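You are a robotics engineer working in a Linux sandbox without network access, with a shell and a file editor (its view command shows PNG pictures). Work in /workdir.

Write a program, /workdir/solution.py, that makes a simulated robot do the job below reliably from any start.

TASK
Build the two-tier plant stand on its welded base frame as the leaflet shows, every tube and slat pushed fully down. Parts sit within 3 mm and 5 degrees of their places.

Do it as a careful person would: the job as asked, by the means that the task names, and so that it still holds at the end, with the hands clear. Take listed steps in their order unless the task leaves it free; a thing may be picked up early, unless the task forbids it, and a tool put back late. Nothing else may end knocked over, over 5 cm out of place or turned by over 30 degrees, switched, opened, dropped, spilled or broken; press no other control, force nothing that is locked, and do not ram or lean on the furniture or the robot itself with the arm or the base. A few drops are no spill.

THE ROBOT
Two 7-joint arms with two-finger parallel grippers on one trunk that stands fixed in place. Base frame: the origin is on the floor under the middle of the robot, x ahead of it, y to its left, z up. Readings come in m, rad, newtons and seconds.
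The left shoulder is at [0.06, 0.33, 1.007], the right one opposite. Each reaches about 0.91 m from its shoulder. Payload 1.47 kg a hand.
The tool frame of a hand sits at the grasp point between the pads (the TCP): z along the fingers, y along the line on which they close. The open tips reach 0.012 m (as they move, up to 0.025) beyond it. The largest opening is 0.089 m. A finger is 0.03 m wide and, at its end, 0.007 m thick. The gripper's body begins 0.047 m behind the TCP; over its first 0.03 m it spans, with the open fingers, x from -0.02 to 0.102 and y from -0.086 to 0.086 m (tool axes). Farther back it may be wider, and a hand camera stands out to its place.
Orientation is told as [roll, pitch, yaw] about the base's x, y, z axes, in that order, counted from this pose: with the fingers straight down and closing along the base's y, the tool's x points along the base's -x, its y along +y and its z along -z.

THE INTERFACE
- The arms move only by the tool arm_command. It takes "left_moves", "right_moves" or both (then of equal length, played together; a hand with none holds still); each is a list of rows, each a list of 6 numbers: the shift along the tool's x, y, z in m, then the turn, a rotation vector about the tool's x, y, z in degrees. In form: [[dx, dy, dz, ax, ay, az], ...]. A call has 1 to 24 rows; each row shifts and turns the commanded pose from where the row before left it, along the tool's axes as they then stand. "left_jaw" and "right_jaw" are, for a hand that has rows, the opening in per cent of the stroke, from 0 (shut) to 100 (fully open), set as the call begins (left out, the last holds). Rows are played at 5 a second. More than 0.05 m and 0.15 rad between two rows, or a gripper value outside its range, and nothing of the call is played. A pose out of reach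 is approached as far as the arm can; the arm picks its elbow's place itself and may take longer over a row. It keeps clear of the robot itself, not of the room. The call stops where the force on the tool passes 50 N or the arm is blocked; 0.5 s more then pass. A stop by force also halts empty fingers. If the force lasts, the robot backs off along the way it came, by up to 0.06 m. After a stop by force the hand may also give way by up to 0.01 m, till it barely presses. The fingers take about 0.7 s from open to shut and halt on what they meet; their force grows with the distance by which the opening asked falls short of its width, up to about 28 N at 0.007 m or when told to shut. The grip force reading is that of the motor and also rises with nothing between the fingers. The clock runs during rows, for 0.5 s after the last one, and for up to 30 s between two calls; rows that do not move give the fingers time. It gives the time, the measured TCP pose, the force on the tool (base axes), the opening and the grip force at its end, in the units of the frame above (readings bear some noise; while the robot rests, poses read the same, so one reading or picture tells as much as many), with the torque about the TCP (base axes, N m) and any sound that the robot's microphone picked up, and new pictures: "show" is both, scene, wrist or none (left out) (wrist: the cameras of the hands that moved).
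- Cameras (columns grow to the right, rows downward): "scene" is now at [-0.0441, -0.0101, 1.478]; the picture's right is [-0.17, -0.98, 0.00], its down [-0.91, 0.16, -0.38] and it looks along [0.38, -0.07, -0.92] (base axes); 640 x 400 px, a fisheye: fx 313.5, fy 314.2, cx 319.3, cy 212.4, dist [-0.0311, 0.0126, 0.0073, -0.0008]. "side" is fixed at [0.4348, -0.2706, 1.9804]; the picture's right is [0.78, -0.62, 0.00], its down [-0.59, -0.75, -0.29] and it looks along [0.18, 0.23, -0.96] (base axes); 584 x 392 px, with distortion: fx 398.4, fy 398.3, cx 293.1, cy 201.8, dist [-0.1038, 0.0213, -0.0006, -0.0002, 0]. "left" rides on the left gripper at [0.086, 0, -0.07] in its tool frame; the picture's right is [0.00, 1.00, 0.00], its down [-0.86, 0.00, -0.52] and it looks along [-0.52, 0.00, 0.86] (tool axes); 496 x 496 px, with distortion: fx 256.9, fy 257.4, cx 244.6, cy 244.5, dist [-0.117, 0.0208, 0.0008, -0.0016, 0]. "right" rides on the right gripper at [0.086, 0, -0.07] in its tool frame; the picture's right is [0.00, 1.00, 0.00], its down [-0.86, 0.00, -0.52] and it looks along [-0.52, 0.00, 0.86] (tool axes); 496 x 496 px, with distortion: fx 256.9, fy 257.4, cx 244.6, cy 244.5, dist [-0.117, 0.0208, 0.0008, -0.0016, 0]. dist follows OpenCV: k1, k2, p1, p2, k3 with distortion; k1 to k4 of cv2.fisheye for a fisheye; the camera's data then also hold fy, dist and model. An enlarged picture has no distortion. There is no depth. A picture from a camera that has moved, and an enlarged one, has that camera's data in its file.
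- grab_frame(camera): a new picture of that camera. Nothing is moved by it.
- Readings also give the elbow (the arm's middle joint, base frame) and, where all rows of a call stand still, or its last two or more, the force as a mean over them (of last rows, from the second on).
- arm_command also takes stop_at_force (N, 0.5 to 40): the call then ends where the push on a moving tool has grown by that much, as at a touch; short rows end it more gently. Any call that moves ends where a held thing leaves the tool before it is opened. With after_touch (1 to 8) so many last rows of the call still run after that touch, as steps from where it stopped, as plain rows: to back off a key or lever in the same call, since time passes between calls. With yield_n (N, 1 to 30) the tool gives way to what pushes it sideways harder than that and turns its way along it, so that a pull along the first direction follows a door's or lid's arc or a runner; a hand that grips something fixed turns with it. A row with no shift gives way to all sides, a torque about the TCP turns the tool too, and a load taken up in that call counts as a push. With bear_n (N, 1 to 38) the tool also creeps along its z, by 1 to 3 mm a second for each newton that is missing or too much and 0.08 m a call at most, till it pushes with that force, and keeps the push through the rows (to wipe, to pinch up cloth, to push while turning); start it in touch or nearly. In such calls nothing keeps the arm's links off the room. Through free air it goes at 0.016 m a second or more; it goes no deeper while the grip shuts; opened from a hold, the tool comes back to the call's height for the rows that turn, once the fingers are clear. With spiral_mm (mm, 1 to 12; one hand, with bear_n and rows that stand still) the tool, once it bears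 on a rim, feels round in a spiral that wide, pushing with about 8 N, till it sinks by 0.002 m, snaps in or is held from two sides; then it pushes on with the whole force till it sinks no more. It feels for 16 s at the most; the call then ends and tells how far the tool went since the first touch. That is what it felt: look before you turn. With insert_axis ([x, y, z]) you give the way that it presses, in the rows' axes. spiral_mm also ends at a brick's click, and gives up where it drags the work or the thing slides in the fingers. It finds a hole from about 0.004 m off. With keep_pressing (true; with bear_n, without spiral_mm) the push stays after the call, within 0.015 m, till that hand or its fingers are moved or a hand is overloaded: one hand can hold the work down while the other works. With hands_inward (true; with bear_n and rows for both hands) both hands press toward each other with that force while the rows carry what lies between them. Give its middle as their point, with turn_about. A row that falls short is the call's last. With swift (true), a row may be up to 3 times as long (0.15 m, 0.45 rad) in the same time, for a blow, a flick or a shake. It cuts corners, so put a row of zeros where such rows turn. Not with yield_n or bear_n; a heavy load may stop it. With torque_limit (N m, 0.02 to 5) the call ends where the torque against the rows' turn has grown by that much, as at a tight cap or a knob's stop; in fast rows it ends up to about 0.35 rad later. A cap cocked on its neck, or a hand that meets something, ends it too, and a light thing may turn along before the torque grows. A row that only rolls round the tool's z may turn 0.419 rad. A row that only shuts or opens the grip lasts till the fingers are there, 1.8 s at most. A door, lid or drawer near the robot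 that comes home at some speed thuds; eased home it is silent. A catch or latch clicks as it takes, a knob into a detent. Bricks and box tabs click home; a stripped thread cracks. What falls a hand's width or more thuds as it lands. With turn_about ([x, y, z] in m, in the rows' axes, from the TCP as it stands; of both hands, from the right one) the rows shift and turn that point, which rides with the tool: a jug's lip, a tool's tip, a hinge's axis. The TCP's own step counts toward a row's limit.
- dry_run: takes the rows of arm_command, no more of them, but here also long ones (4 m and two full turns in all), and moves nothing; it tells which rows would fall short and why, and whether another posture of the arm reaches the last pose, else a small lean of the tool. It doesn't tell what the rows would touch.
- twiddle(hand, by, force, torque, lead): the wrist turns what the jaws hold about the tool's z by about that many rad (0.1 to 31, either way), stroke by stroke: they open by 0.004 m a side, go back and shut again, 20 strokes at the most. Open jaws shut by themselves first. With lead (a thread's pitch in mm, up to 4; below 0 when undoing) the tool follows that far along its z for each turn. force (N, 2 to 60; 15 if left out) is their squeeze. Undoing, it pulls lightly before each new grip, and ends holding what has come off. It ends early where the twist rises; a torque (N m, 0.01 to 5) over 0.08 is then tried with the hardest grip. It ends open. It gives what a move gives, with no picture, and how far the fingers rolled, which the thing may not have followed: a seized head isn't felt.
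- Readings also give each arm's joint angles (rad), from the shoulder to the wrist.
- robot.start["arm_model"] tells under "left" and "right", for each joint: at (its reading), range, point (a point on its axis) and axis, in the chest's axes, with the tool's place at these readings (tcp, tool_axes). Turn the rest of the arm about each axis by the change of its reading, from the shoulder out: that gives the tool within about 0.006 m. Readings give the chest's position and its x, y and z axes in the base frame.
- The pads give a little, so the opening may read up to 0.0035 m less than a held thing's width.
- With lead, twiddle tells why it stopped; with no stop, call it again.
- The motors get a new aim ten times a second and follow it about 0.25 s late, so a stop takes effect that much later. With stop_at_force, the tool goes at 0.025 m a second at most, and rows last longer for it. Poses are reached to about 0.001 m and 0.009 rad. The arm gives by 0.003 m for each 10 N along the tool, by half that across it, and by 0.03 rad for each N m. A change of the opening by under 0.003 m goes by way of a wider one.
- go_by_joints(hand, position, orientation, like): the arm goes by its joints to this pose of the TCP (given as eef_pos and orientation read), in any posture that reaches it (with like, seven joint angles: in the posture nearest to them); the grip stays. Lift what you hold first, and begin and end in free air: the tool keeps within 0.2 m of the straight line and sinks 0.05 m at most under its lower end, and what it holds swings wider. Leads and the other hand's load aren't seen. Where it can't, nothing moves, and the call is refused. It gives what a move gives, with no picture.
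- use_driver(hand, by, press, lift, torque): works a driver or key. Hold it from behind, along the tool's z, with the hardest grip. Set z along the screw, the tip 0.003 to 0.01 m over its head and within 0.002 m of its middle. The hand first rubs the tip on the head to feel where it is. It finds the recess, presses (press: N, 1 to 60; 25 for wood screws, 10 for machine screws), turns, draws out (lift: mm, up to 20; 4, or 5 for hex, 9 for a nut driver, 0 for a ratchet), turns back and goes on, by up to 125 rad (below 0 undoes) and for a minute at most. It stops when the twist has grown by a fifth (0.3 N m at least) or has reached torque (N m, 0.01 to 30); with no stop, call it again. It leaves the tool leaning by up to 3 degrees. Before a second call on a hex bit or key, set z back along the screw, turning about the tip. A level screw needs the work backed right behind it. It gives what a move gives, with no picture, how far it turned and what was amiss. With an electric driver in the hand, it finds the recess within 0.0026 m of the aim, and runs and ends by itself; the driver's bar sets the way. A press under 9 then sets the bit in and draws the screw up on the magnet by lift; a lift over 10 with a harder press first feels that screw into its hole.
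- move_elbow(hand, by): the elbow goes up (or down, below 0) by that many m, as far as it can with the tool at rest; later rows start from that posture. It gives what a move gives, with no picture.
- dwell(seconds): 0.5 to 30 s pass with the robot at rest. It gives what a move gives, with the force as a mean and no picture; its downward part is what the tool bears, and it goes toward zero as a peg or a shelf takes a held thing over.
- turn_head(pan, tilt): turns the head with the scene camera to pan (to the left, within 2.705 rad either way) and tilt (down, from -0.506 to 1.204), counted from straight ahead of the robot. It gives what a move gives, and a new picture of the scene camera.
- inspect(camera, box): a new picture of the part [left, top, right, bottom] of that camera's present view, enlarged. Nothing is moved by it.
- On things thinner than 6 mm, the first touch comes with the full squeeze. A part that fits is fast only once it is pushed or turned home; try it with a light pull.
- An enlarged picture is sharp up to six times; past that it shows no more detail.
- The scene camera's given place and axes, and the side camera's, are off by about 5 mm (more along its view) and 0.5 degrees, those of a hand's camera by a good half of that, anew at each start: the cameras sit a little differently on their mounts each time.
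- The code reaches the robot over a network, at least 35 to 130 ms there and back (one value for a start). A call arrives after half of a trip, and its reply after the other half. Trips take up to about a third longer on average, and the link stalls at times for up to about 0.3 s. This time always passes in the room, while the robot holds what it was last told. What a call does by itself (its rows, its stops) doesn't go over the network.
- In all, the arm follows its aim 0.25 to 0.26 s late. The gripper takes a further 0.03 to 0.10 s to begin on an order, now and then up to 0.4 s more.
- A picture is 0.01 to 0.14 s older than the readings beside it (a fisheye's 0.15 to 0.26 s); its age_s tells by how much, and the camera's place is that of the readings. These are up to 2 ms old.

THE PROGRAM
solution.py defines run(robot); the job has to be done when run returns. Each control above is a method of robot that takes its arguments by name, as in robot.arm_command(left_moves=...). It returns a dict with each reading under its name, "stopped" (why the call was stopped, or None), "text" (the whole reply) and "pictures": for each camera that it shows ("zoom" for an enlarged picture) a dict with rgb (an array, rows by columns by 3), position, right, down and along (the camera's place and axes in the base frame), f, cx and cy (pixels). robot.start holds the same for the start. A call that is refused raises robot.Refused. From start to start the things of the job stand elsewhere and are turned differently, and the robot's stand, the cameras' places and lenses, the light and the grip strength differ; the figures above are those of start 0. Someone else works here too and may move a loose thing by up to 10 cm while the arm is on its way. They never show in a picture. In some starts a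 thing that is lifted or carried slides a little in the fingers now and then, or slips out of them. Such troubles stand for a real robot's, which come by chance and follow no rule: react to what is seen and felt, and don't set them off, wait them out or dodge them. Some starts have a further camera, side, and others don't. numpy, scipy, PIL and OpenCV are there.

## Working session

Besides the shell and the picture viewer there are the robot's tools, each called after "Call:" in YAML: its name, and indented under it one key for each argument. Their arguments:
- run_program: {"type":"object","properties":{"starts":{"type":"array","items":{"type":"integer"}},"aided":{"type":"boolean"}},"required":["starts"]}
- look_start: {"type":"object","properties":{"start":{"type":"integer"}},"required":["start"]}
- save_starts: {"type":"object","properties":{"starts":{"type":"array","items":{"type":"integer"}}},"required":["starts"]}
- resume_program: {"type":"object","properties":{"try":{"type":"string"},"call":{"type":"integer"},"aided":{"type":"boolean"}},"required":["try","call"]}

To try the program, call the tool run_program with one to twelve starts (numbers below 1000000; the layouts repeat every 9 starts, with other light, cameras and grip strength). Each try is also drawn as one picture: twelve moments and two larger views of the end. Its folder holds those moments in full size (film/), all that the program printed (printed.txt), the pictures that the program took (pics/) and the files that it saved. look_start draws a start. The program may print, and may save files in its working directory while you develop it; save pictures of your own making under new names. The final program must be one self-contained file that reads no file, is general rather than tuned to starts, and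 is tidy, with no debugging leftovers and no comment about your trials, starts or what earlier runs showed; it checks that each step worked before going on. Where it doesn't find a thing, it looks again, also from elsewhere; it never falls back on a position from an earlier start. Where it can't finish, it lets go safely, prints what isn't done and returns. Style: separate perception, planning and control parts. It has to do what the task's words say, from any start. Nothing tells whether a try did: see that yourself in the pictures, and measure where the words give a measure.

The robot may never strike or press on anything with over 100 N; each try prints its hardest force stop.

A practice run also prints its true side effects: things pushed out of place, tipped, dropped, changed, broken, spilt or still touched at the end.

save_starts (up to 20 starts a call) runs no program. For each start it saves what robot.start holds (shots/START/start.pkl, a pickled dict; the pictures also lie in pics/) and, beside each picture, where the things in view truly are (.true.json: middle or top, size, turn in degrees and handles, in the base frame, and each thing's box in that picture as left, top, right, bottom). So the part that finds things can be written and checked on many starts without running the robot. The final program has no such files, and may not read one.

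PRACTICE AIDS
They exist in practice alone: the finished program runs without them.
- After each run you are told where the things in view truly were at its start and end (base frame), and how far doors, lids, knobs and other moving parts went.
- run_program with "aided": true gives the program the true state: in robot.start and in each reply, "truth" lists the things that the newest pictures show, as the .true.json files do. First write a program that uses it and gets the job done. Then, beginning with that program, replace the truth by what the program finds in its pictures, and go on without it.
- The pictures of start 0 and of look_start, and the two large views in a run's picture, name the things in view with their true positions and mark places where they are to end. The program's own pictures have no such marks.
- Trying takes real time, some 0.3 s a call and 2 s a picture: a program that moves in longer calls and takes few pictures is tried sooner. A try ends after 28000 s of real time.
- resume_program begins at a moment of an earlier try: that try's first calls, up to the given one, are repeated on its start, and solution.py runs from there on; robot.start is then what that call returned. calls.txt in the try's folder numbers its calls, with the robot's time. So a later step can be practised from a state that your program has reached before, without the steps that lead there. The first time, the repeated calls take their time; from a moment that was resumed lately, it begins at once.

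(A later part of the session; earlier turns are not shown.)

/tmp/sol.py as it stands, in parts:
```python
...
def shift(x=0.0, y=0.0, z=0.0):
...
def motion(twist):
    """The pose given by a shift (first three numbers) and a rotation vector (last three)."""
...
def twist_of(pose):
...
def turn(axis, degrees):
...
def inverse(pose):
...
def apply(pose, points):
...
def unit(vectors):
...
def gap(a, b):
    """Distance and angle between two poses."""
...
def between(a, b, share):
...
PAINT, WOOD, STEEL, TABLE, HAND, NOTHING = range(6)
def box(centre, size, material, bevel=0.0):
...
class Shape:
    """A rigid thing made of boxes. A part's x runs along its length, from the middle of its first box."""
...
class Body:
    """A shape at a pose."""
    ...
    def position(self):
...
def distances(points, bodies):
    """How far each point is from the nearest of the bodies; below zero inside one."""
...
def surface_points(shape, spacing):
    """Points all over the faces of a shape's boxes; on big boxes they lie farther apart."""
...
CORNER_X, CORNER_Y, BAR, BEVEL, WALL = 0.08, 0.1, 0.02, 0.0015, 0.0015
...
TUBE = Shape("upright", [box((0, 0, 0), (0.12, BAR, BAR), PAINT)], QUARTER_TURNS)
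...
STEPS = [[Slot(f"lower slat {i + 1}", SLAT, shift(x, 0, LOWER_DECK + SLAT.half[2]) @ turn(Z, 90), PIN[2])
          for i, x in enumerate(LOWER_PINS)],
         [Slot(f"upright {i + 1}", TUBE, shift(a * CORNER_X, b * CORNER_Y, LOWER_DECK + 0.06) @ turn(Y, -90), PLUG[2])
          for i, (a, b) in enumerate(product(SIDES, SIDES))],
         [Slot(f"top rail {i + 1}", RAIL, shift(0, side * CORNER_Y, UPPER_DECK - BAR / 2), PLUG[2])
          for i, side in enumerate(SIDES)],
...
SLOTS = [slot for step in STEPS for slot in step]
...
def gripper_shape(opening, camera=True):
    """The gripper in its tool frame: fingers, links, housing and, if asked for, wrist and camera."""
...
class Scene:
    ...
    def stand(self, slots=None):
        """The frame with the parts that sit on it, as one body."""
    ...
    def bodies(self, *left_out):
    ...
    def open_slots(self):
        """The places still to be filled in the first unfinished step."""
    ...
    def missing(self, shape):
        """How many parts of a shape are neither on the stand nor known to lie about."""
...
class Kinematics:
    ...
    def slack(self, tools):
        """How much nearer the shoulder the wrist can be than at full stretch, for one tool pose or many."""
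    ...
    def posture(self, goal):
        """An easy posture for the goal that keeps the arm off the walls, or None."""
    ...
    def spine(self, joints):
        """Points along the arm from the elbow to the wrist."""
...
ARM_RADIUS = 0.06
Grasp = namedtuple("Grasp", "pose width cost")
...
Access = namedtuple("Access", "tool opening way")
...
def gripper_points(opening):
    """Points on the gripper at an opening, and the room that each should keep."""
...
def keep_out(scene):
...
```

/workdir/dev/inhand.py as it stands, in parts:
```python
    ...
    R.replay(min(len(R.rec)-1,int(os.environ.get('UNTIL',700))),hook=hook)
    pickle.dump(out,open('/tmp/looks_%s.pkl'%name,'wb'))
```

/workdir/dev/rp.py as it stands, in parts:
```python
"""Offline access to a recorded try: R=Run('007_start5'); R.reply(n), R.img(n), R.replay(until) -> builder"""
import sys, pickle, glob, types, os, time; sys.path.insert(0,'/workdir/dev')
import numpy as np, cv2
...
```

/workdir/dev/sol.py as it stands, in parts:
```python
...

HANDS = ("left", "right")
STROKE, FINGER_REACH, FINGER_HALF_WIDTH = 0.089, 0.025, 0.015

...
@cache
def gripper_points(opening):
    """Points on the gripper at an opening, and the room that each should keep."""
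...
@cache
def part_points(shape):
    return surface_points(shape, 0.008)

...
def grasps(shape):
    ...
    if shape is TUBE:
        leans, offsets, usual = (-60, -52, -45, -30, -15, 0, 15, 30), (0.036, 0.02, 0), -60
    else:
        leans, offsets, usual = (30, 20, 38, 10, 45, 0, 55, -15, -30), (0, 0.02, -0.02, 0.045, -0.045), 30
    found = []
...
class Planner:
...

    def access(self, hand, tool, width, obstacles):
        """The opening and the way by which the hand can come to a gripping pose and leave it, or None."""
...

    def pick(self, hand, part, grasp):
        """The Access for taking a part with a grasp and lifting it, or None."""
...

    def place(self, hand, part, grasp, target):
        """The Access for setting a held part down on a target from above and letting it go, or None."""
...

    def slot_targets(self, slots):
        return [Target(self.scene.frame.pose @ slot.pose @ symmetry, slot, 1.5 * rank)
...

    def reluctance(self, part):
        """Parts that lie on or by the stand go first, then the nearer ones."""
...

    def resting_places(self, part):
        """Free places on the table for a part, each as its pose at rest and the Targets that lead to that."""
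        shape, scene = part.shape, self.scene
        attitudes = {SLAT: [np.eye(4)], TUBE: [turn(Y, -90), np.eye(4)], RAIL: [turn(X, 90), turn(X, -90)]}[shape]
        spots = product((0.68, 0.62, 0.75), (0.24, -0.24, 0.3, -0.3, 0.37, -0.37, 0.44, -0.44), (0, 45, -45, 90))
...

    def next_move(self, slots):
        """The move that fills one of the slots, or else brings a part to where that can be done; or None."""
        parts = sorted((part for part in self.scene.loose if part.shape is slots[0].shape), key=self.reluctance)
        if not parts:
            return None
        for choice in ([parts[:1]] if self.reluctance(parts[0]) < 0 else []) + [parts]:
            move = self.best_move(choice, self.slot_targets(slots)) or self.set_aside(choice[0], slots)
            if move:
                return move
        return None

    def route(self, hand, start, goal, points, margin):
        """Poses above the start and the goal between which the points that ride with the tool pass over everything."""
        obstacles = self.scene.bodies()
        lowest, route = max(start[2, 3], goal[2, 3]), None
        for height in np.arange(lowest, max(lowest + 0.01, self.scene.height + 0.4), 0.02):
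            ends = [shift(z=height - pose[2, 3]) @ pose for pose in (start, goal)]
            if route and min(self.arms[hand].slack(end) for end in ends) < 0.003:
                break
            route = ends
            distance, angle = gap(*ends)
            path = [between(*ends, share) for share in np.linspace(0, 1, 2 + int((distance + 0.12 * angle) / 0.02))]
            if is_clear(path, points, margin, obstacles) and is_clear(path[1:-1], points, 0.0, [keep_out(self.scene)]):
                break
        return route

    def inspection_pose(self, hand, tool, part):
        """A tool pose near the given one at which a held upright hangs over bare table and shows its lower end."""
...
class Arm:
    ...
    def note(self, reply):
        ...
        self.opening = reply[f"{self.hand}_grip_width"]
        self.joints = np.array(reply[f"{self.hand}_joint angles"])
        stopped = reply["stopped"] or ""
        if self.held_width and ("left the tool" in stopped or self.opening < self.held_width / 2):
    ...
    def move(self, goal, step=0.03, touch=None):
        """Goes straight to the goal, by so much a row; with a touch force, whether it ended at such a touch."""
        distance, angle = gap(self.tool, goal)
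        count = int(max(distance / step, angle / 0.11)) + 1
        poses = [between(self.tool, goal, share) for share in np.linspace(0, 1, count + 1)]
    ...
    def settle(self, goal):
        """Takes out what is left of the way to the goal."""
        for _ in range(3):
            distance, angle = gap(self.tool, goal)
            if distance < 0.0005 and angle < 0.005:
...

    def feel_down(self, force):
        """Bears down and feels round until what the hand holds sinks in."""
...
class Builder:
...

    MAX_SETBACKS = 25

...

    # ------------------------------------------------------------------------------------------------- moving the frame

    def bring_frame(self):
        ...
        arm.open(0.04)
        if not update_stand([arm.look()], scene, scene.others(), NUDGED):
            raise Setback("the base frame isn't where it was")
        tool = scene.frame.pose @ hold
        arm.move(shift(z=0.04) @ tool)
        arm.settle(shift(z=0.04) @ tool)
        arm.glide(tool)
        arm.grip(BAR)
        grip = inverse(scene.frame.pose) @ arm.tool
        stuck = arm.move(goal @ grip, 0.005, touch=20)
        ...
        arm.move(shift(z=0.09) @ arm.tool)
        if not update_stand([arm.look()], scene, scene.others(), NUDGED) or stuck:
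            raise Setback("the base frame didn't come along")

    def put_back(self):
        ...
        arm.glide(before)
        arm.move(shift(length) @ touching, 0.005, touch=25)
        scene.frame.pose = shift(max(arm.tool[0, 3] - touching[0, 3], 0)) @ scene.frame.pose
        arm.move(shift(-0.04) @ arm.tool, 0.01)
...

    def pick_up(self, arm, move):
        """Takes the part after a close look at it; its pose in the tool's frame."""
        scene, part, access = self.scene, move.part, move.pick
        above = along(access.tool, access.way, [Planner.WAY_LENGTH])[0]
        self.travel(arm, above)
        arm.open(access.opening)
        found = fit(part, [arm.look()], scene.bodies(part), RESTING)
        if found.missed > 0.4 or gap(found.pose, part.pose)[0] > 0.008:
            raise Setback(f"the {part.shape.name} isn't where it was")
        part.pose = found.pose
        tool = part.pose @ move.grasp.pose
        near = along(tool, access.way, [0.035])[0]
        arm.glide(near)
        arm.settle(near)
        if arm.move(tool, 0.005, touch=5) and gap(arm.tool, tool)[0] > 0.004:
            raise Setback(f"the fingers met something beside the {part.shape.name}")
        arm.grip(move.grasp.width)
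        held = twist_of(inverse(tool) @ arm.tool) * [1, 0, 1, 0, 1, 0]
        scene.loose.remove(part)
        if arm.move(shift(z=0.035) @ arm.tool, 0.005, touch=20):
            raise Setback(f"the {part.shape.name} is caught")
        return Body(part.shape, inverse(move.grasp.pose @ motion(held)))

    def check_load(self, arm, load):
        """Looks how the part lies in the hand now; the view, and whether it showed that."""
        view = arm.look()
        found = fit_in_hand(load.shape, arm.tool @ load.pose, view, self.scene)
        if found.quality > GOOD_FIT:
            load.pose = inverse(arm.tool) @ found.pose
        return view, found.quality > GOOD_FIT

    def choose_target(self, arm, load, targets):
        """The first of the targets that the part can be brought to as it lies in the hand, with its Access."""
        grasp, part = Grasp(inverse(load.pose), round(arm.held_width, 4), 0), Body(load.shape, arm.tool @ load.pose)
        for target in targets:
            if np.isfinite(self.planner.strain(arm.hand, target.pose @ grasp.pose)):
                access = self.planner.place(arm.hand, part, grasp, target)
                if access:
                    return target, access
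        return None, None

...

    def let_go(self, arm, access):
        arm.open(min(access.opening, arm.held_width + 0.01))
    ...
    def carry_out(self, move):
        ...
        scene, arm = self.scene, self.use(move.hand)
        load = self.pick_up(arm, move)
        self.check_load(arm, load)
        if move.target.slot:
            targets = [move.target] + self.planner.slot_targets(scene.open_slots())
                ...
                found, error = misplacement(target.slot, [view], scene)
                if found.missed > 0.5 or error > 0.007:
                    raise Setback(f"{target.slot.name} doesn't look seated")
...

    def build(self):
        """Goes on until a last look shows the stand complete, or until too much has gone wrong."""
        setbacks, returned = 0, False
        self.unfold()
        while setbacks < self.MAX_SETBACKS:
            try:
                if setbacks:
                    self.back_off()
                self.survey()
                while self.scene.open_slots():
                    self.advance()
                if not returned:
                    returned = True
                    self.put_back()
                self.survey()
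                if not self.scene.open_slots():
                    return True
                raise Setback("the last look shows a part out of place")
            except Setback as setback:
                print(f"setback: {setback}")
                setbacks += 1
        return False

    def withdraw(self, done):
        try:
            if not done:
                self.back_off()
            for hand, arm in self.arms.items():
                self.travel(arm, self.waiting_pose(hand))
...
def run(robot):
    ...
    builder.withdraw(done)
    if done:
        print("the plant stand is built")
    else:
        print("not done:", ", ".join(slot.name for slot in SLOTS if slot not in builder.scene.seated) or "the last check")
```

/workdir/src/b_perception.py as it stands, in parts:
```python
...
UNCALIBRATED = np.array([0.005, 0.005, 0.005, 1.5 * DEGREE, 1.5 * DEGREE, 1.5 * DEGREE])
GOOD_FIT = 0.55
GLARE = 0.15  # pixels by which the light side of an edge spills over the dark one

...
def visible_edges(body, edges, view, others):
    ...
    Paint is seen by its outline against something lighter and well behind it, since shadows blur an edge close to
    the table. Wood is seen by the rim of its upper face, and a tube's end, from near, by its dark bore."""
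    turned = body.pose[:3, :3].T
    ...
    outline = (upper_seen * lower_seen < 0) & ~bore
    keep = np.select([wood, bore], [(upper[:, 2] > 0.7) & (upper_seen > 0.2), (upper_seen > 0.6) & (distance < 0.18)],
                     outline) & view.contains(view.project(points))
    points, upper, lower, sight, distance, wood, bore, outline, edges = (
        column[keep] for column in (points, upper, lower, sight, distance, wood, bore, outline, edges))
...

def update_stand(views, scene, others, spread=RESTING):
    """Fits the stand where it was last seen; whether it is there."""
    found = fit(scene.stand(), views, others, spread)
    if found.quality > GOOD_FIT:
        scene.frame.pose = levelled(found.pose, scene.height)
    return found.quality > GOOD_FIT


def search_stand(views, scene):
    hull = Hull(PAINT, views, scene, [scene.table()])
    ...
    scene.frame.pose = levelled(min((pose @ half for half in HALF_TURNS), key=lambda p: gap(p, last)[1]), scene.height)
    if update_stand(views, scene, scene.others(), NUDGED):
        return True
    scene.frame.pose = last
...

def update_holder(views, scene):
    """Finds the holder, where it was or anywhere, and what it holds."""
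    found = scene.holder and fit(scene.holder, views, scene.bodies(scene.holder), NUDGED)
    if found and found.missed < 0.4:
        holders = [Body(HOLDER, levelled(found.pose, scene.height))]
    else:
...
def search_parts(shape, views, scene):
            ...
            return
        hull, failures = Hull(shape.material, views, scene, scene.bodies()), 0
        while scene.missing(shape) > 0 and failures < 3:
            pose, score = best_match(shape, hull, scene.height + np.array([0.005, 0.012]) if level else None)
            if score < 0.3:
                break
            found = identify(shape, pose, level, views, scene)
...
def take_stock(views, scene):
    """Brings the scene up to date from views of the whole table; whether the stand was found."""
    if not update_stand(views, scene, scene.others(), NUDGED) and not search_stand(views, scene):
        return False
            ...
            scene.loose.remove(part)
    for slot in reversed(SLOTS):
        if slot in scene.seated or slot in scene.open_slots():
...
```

View /tmp/m.png

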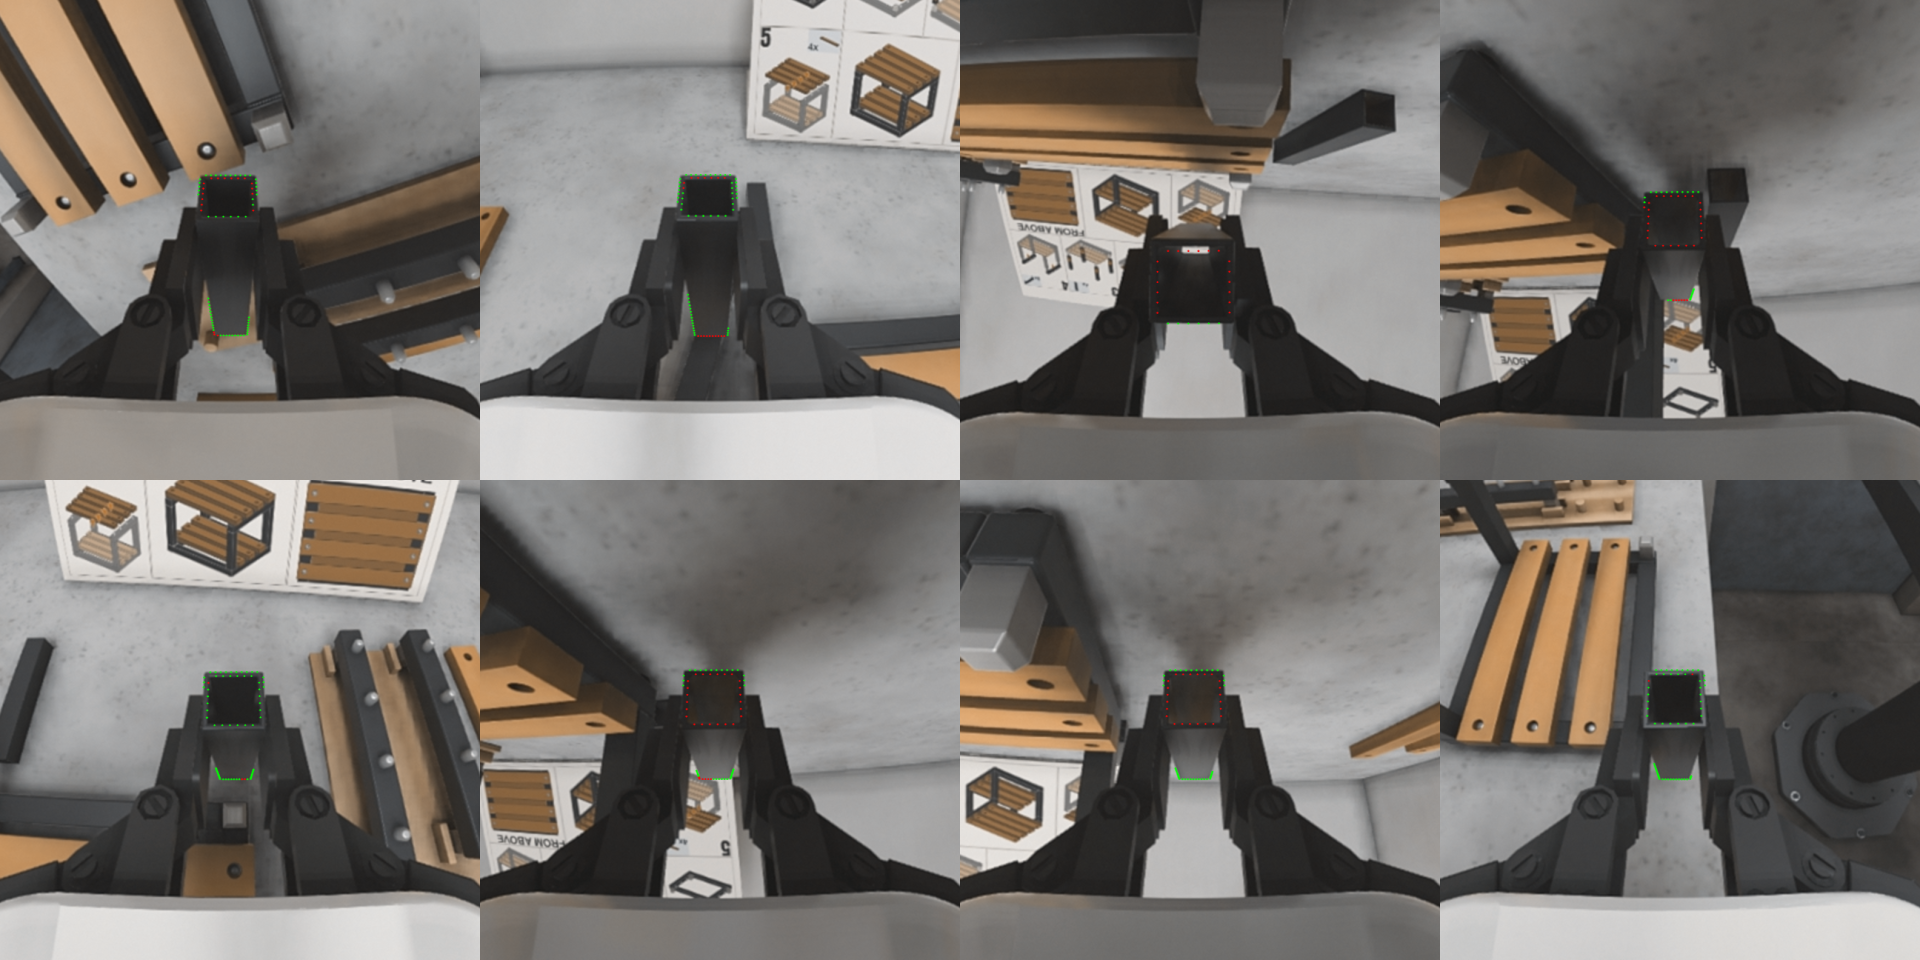

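```bash
cd /workdir && cat > /tmp/e.py <<'EOF'
import sys; sys.path.insert(0,'/workdir/dev')
from ed import *
span(B,'    keep = np.select([wood, bore], [(upper[:, 2]','    points, upper, lower, sight, distance, wood','''    lit = upper[:, 2] > 0.7
    keep = np.select([wood, bore], [lit & (upper_seen > 0.2), lit & (upper_seen > 0.6) & (distance < 0.18)], outline)
    keep &= view.contains(view.project(points))
''')
sub(B,"and a tube's end, from near, by its dark bore.","and a tube's upper end, from near, by its dark bore.")
sub(B,'GOOD_FIT = 0.55\n','GOOD_FIT, REFUTED = 0.55, 0.45  # the least quality of a fit that counts; the share missed where a thing is gone\n')
span(B,'def update_stand','def search_stand','''def update_stand(views, scene, others, spread=RESTING):
    """Fits the stand where it was last seen, and takes the new pose if the views are good enough; the Fit."""
    found = fit(scene.stand(), views, others, spread)
    if found.quality > GOOD_FIT:
        scene.frame.pose = levelled(found.pose, scene.height)
    return found


''')
sub(B,'    if update_stand(views, scene, scene.others(), NUDGED):\n','    if update_stand(views, scene, scene.others(), NUDGED).quality > GOOD_FIT:\n')
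sub(B,'    if not update_stand(views, scene, scene.others(), NUDGED) and not search_stand(views, scene):','    if update_stand(views, scene, scene.others(), NUDGED).quality < GOOD_FIT and not search_stand(views, scene):')
sub(B,'found.missed < 0.4:\n        holders','found.missed < REFUTED:\n        holders')
span(B,'    for slot in reversed(SLOTS):','    update_holder(views, scene)\n','''    for slot in reversed(list(scene.seated)):
        if not any(other in scene.seated for other in borne_by(slot)):
            found, error = misplacement(slot, views, scene)
            if found.missed > REFUTED or (found.quality > GOOD_FIT and error > 0.004):
                scene.seated.remove(slot)
    for slot in SLOTS:
        if slot in scene.open_slots() and scene.missing(slot.shape) > 0:
            found, error = misplacement(slot, views, scene)
            if found.quality > 0.7 and error < 0.003:
                scene.seated.append(slot)
''')
sub(B,'''        hull, failures = Hull(shape.material, views, scene, scene.bodies()), 0
        while scene.missing(shape) > 0 and failures < 3:''','''        hull, failures = Hull(shape.material, views, scene, scene.bodies()), 0
        for slot in set(STEPS[0]) & set(scene.seated):
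            shadow = Shape("shadow", [box((0, 0, -0.02), (2 * CORNER_Y, 0.04, 0.04), NOTHING)])
            hull.clear_around(Body(shadow, scene.frame.pose @ slot.pose))
        while scene.missing(shape) > 0 and failures < 4:''')
sub(A,'''HANDS = ("left", "right")
''','''
@cache
def borne_by(slot):
    """The later parts that sit on this one."""
    return [other for other in SLOTS[SLOTS.index(slot) + 1:]
            if distances(apply(other.pose, surface_points(other.shape, 0.008)), [Body(slot.shape, slot.pose)]).min() < 0.002]


HANDS = ("left", "right")
''')
# ---- planning
sub(C,'leans, offsets, usual = (-60, -52, -45, -30, -15, 0, 15, 30), (0.036, 0.02, 0), -60','leans, offsets, usual = (-60, -68, -30, -22, -15, 0, 15, 30), (0.036, 0.02, 0), -60')
sub(C,'(0, 0.02, -0.02, 0.045, -0.045), 30','(0, 0.02, -0.02, 0.045, -0.045, 0.07, -0.07), 30')
span(C,'    def access(self','    def pick(self','''    def access(self, hand, tool, width, obstacles, give=0.0):
        """The opening and the way by which the hand can come to a gripping pose and leave it, or None. The give is
        taken off the room that the gripper keeps."""
        closing = tool[:3, 1]
        ways = ([unit(Z - closing[2] * closing)] if abs(closing[2]) < 0.8 else []) + [-tool[:3, 2]]
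        if not is_clear([tool], *gripper_points(round(width + 0.005, 4), give), obstacles):
            return None
        for way, extra in product(ways, (0.016, 0.01, 0.005)):
            opening = round(width + extra, 4)
            path = along(tool, way, np.linspace(0, self.WAY_LENGTH, 6))
            if is_clear(path, *gripper_points(opening, give), obstacles) and self.arms[hand].slack(path[-1]) > 0.005:
                joints = self.arms[hand].posture(tool)
                if joints is None or distances(self.arms[hand].spine(joints), obstacles[:-1]).min() < ARM_RADIUS:
                    return None
                return Access(tool, opening, way)
        return None

''')
span(C,'    def place(self','    def slot_targets','''    def place(self, hand, part, grasp, target, give=0.0):
        """The Access for setting a held part down on a target from above and letting it go, or None."""
        obstacles = self.obstacles(part)
        tool = target.pose @ grasp.pose
        lowering = along(tool, Z, (0.0, 0.02, 0.04))
        others = [other for other in self.scene.loose if other is not part]
        if (self.arms[hand].slack(lowering[-1]) > 0.005
                and is_clear(lowering, *gripper_points(grasp.width, give), obstacles)
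                and is_clear(along(target.pose, Z, (0.0, 0.02)), part_points(part.shape), 0.002, others)
                and is_clear(along(target.pose, Z, (0.04, 0.08, 0.12)), part_points(part.shape), 0.002, obstacles)):
            return self.access(hand, tool, grasp.width, obstacles, give)
        return None

''')
span(C,'def gripper_points(opening):','@cache\ndef part_points','''def gripper_points(opening, give=0.0):
    """Points on the gripper at an opening, and the room that each should keep."""
    points = surface_points(gripper_shape(opening), 0.006)
    return points, np.interp(points[:, 2], [-0.11, -0.03, 0], [0.008, 0.004, 0.0005]) - give


''')
span(C,'    def reluctance(self','    def resting_places','''    def is_by_stand(self, part):
        offset = np.abs(apply(inverse(self.scene.frame.pose), part.position))
        return offset[0] < CORNER_X + 0.17 and offset[1] < CORNER_Y + 0.06

    def reluctance(self, part):
        """Parts that lie on or by the stand go first, then the nearer ones."""
        return 2 * (abs(part.position[1]) + part.position[0]) - 8 * self.is_by_stand(part)

''')
sub(C,'RAIL: [turn(X, 90), turn(X, -90)]}[shape]','RAIL: [np.eye(4)]}[shape]')
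span(C,'    def next_move(self','    def route(self','''    def next_move(self, slots):
        """The move that fills one of the slots, or else brings a part to where that can be done, or else clears a
        part out of the way; or None."""
        parts = sorted((part for part in self.scene.loose if part.shape is slots[0].shape), key=self.reluctance)
        if not parts:
            return None
        urgent = [part for part in parts if self.is_by_stand(part)]
        for choice in filter(None, (urgent, parts)):
            move = self.best_move(choice, self.slot_targets(slots))
            for part in choice[:2]:
                move = move or self.set_aside(part, slots)
            if move:
                return move
        moves = (self.set_aside(part) for part in self.scene.loose if self.is_by_stand(part))
        return next(filter(None, moves), None)

''')
span(C,'    def route(self','    def inspection_pose','''    def route(self, hand, start, goal, points, margin):
        """Poses above the start and the goal between which the points that ride with the tool pass over everything."""
        obstacles, route = self.scene.bodies(), None
        lowest = min(start[2, 3], goal[2, 3])
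        for height in np.arange(lowest, max(lowest + 0.01, self.scene.height + 0.4), 0.02):
            raised = [shift(z=max(height - pose[2, 3], 0)) @ pose for pose in (start, goal)]
            if route and min(self.arms[hand].slack(pose) for pose in raised) < 0.003:
                break
            route, ends = raised, [shift(z=height - pose[2, 3]) @ pose for pose in (start, goal)]
            distance, angle = gap(*ends)
            path = [between(*ends, share) for share in np.linspace(0, 1, 2 + int((distance + 0.12 * angle) / 0.02))]
            if is_clear(path, points, margin, obstacles) and is_clear(path[1:-1], points, 0.0, [keep_out(self.scene)]):
                break
        return route

''')
# ---- control
sub(D,'''        self.joints = np.array(reply[f"{self.hand}_joint angles"])
''','''        self.joints, self.force = np.array(reply[f"{self.hand}_joint angles"]), np.array(reply[f"{self.hand}_force"])
''')
span(D,'        for _ in range(3):\n            distance','        distance, angle = gap(self.tool, goal)\n        if distance > 0.004','''        for _ in range(2):
            distance, angle = gap(self.tool, goal)
            if distance < 0.0013 and angle < 0.01:
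                return
            self.glide(goal)
''')
sub(D,'''    def feel_down(self, force):''','''    def push(self, goal, force):
        """Goes down slowly toward the goal, up to that force; whether something bore the push."""
        return self.move(goal, 0.003, touch=force) or self.force[2] > force / 3

    def feel_down(self, force):''')
# ---- job
sub(E,'''        if not update_stand([arm.look()], scene, scene.others(), NUDGED):
            raise Setback("the base frame isn't where it was")
        tool = scene.frame.pose @ hold
        arm.move(shift(z=0.04) @ tool)
        arm.settle(shift(z=0.04) @ tool)
        arm.glide(tool)
        arm.grip(BAR)
''','''        self.check_stand(arm.look(), NUDGED)
        tool = scene.frame.pose @ hold
        arm.move(shift(z=0.04) @ tool)
        arm.settle(shift(z=0.04) @ tool)
        arm.glide(tool)
        arm.grip(BAR)
        self.check_stand(arm.look(), RESTING)
''')
sub(E,'''        if not update_stand([arm.look()], scene, scene.others(), NUDGED) or stuck:
            raise Setback("the base frame didn't come along")
''','''        self.check_stand(arm.look(), NUDGED)
        if stuck:
            raise Setback("the base frame is stuck")
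''')
sub(E,'''    # ------------------------------------------------------------------------------------------------- moving the frame
''','''    def check_stand(self, view, spread):
        if update_stand([view], self.scene, self.scene.others(), spread).missed > REFUTED:
            raise Setback("the stand isn't where it should be")

    # ------------------------------------------------------------------------------------------------- moving the frame
''')
sub(E,'0.005, touch=25)\n        scene.frame.pose = shift(max','0.005, touch=38)\n        scene.frame.pose = shift(max')
span(E,'    def pick_up(self','    def let_go','''    def pick_up(self, arm, move):
        """Takes the part, with a close look before and after the grip; the part as posed in the tool's frame."""
        scene, part, access = self.scene, move.part, move.pick
        self.travel(arm, along(access.tool, access.way, [Planner.WAY_LENGTH])[0])
        arm.open(access.opening)
        found = fit(part, [arm.look()], scene.bodies(part), RESTING)
        if found.missed > REFUTED or gap(found.pose, part.pose)[0] > 0.008:
            raise Setback(f"the {part.shape.name} isn't where it was")
        if found.quality > GOOD_FIT:
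            part.pose = found.pose
        tool = part.pose @ move.grasp.pose
        near = along(tool, access.way, [0.035])[0]
        arm.glide(near)
        arm.settle(near)
        if arm.move(tool, 0.005, touch=5) and gap(arm.tool, tool)[0] > 0.004:
            raise Setback(f"the fingers met something beside the {part.shape.name}")
        arm.grip(move.grasp.width)
        scene.loose.remove(part)
        load = Body(part.shape, inverse(move.grasp.pose @ motion(twist_of(inverse(tool) @ arm.tool) * [1, 0, 1, 0, 1, 0])))
        if not self.check_load(arm, load, arm.look()):
            raise Setback(f"the {part.shape.name} isn't in the hand as it should be")
        if arm.move(shift(z=0.035) @ arm.tool, 0.005, touch=20):
            raise Setback(f"the {part.shape.name} is caught")
        return load

    def check_load(self, arm, load, view):
        """Takes from the view how the part lies in the hand now; false if it isn't there to be seen."""
        found = fit_in_hand(Body(load.shape, arm.tool @ load.pose), view, self.scene)
        if found.quality > GOOD_FIT:
            load.pose = inverse(arm.tool) @ found.pose
        return found.missed < REFUTED

    def choose_target(self, arm, load, targets):
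        """The first of the targets that the part can be brought to as it lies in the hand, with its Access."""
        grasp, part = Grasp(inverse(load.pose), round(arm.held_width, 4), 0), Body(load.shape, arm.tool @ load.pose)
        for target in targets:
            if np.isfinite(self.planner.strain(arm.hand, shift(z=0.004) @ target.pose @ grasp.pose)):
                access = (self.planner.place(arm.hand, part, grasp, target)
                          or self.planner.place(arm.hand, part, grasp, target, give=0.004))
                if access:
                    return target, access
        return None, None

    def seat(self, arm, load, target):
        """Lines the part up over its pins or plugs and pushes it down; whether it went home."""
        scene, slot = self.scene, target.slot
        place = inverse(scene.frame.pose) @ target.pose

        def tool_at(height):
            return shift(z=height) @ scene.frame.pose @ place @ inverse(load.pose)

        def height_now():
            return arm.tool[2, 3] - tool_at(0)[2, 3]

        for attempt in range(3):
            hover = tool_at(slot.depth + 0.012)
            if load.shape is TUBE:
                hover = self.planner.inspection_pose(arm.hand, hover, Body(TUBE, hover @ load.pose))
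            if attempt == 0:
                self.travel(arm, shift(z=0.015) @ hover, load)
            arm.move(hover, 0.005, touch=6)
            view = arm.look()
            if (not self.check_load(arm, load, view)
                    or update_stand([view], scene, scene.others() + [Body(load.shape, arm.tool @ load.pose)]).missed > REFUTED
                    or not self.choose_target(arm, load, [target._replace(pose=scene.frame.pose @ place)])[0]):
                return False
            if gap(arm.tool, tool_at(slot.depth + 0.012))[0] > 0.006:
                arm.move(tool_at(slot.depth + 0.012), 0.01)
            if not arm.move(tool_at(slot.depth + 0.004), 0.005, touch=6):
                arm.settle(tool_at(slot.depth + 0.004))
            borne = arm.push(tool_at(-0.012), 12)
            if 0.004 < height_now() < slot.depth + 0.004:
                arm.feel_down(18)
            if borne and -0.008 < height_now() < 0.004:
                return True
            arm.move(shift(z=slot.depth + 0.012 - height_now()) @ arm.tool, 0.005)
        return False

''')
sub(E,'''        load = self.pick_up(arm, move)
        self.check_load(arm, load)
''','''        load = self.pick_up(arm, move)
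''')
sub(E,'if found.missed > 0.5 or error > 0.007:','if found.missed > REFUTED or (found.quality > GOOD_FIT and error > 0.006):')
span(E,'    def build(self):','    def withdraw','''    def build(self):
        """Goes on until a last look shows the stand complete, or until setbacks keep it from getting any further."""
        setbacks, furthest = 0, 0
        self.unfold()
        while setbacks < self.PATIENCE:
            try:
                if setbacks:
                    self.back_off()
                self.survey()
                while self.scene.open_slots():
                    self.advance()
                self.survey()
                if not self.scene.open_slots():
                    return True
                raise Setback("the last look shows a part out of place")
            except Setback as setback:
                print(f"setback: {setback}")
                setbacks = 1 if len(self.scene.seated) > furthest else setbacks + 1
                furthest = max(furthest, len(self.scene.seated))
        return False

''')
sub(E,'MAX_SETBACKS = 25','PATIENCE = 10')
sub(E,'''            if not done:
                self.back_off()
''','''            if done:
                self.put_back()
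            else:
                self.back_off()
''')
EOF
python /tmp/e.py && dev/build.sh && cat > /tmp/c.py <<'EOF'
import sys; sys.path.insert(0,'/workdir/dev')
from rp import *; from off import *
for s in SLOTS: print(s.name,[o.name for o in borne_by(s)])
def o(T): return (round(np.degrees(np.arctan2(T[1, 0], T[0, 0]))), round(np.degrees(np.arccos(np.clip(-T[2, 2], -1, 1)))), round(np.degrees(np.arcsin(np.clip(T[2, 1], -1, 1)))))
for name in ('007_start0','007_start5'):
    R=Run(name); L=[l for l in pickle.load(open('/tmp/looks_%s.pkl'%name,'rb')) if l['where']=='pick_up'][0]
    sc=scene_from(L['scene']); P=Planner(R.reply(0),sc)
    while sc.open_slots():
        t=time.process_time(); m=P.next_move(sc.open_slots())
        print(m.hand,m.part.shape.name,m.part.position.round(3),o(m.pick.tool),m.pick.opening,m.target.slot and m.target.slot.name,o(m.target.pose@m.grasp.pose),'slack %.3f'%P.arms[m.hand].slack(m.target.pose@m.grasp.pose),round(m.grasp.cost,2),'%.1fs'%(time.process_time()-t))
        if m.target.slot: sc.loose.remove(m.part); sc.seated.append(m.target.slot)
        else: m.part.pose=m.target.pose
EOF
python /tmp/c.py
```

```text
lower slat 1 []
lower slat 2 []
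lower slat 3 []
upright 1 ['top rail 1']
upright 2 ['top rail 2']
upright 3 ['top rail 1']
upright 4 ['top rail 2']
top rail 1 ['top slat 1', 'top slat 2', 'top slat 3', 'top slat 4']
top rail 2 ['top slat 1', 'top slat 2', 'top slat 3', 'top slat 4']
top slat 1 []
top slat 2 []
top slat 3 []
top slat 4 []
left slat [0.68 0.19 0.75] (2, 30, 0) 0.046 lower slat 1 (-90, 30, 0) slack 0.052 0.3 0.4s
left slat [0.75 0.25 0.75] (-7, 30, 0) 0.046 lower slat 2 (-90, 30, 0) slack 0.095 0.3 0.1s
left slat [0.74 0.32 0.75] (2, 30, 0) 0.046 lower slat 3 (-90, 30, 0) slack 0.139 0.3 0.1s
left upright [ 0.57 -0.2   0.81] (-89, 30, 0) 0.036 upright 1 (0, 30, 0) slack 0.125 0.0 0.2s
right upright [ 0.62 -0.2   0.81] (0, 30, 0) 0.036 upright 2 (0, 30, 0) slack 0.124 0.0 0.1s
right upright [ 0.57 -0.27  0.81] (0, 30, 0) 0.036 upright 3 (90, 30, 0) slack 0.124 0.0 0.1s
right upright [ 0.62 -0.27  0.81] (90, 30, 0) 0.036 upright 4 (0, 30, 0) slack 0.268 0.0 0.1s
right top rail [ 0.74 -0.2   0.78] (1, 30, 0) 0.036 top rail 1 (0, 30, 0) slack 0.078 0.0 0.5s
right top rail [ 0.74 -0.27  0.78] (1, 30, 0) 0.036 top rail 2 (0, 30, 0) slack 0.189 0.0 0.1s
right slat [ 0.73 -0.34  0.75] (-2, 38, 0) 0.046 top slat 1 (90, 38, 0) slack 0.026 0.5 0.2s
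left slat [0.73 0.39 0.75] (0, 30, 0) 0.046 top slat 2 (-90, 30, 0) slack 0.059 0.3 0.2s
right slat [ 0.74 -0.43  0.75] (-8, 30, 0) 0.046 top slat 3 (90, 30, 0) slack 0.100 0.3 0.2s
left slat [0.85 0.46 0.75] (-7, 38, 0) 0.046 top slat 4 (-90, 38, 0) slack 0.158 0.5 0.1s
left slat [0.66 0.17 0.75] (6, 30, 0) 0.046 lower slat 1 (-90, 30, 0) slack 0.051 0.3 0.2s
left slat [0.72 0.25 0.75] (-7, 30, 0) 0.046 lower slat 2 (-90, 30, 0) slack 0.094 0.3 0.2s
left slat [0.69 0.32 0.75] (0, 30, 0) 0.046 lower slat 3 (-90, 30, 0) slack 0.138 0.3 0.2s
right upright [ 0.62 -0.21  0.81] (2, 30, 0) 0.036 upright 1 (0, 30, 0) slack 0.023 0.0 0.2s
right upright [ 0.67 -0.21  0.81] (4, 30, 0) 0.036 upright 2 (0, 30, 0) slack 0.123 0.0 0.2s
right upright [ 0.62 -0.27  0.81] (2, 30, 0) 0.036 upright 3 (90, 30, 0) slack 0.123 0.0 0.1s
right upright [ 0.68 -0.27  0.81] (3, 30, 0) 0.036 upright 4 (0, 30, 0) slack 0.267 0.0 0.1s
right top rail [ 0.79 -0.2   0.78] (3, 30, 0) 0.036 top rail 1 (0, 30, 0) slack 0.077 0.0 0.2s
right top rail [ 0.79 -0.27  0.78] (2, 30, 0) 0.036 top rail 2 (0, 30, 0) slack 0.188 0.0 0.2s
right slat [ 0.78 -0.34  0.75] (4, 38, 0) 0.046 top slat 1 (90, 38, 0) slack 0.026 0.5 0.2s
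left slat [0.75 0.38 0.75] (2, 30, 0) 0.046 top slat 2 (-90, 30, 0) slack 0.058 0.3 0.2s
right slat [ 0.66 -0.43  0.75] (-15, 30, 0) 0.046 top slat 3 (90, 30, 0) slack 0.100 0.3 0.2s
left slat [0.74 0.49 0.75] (-24, 10, 0) 0.046 top slat 4 (-90, 10, 0) slack 0.101 0.8 0.2s
```

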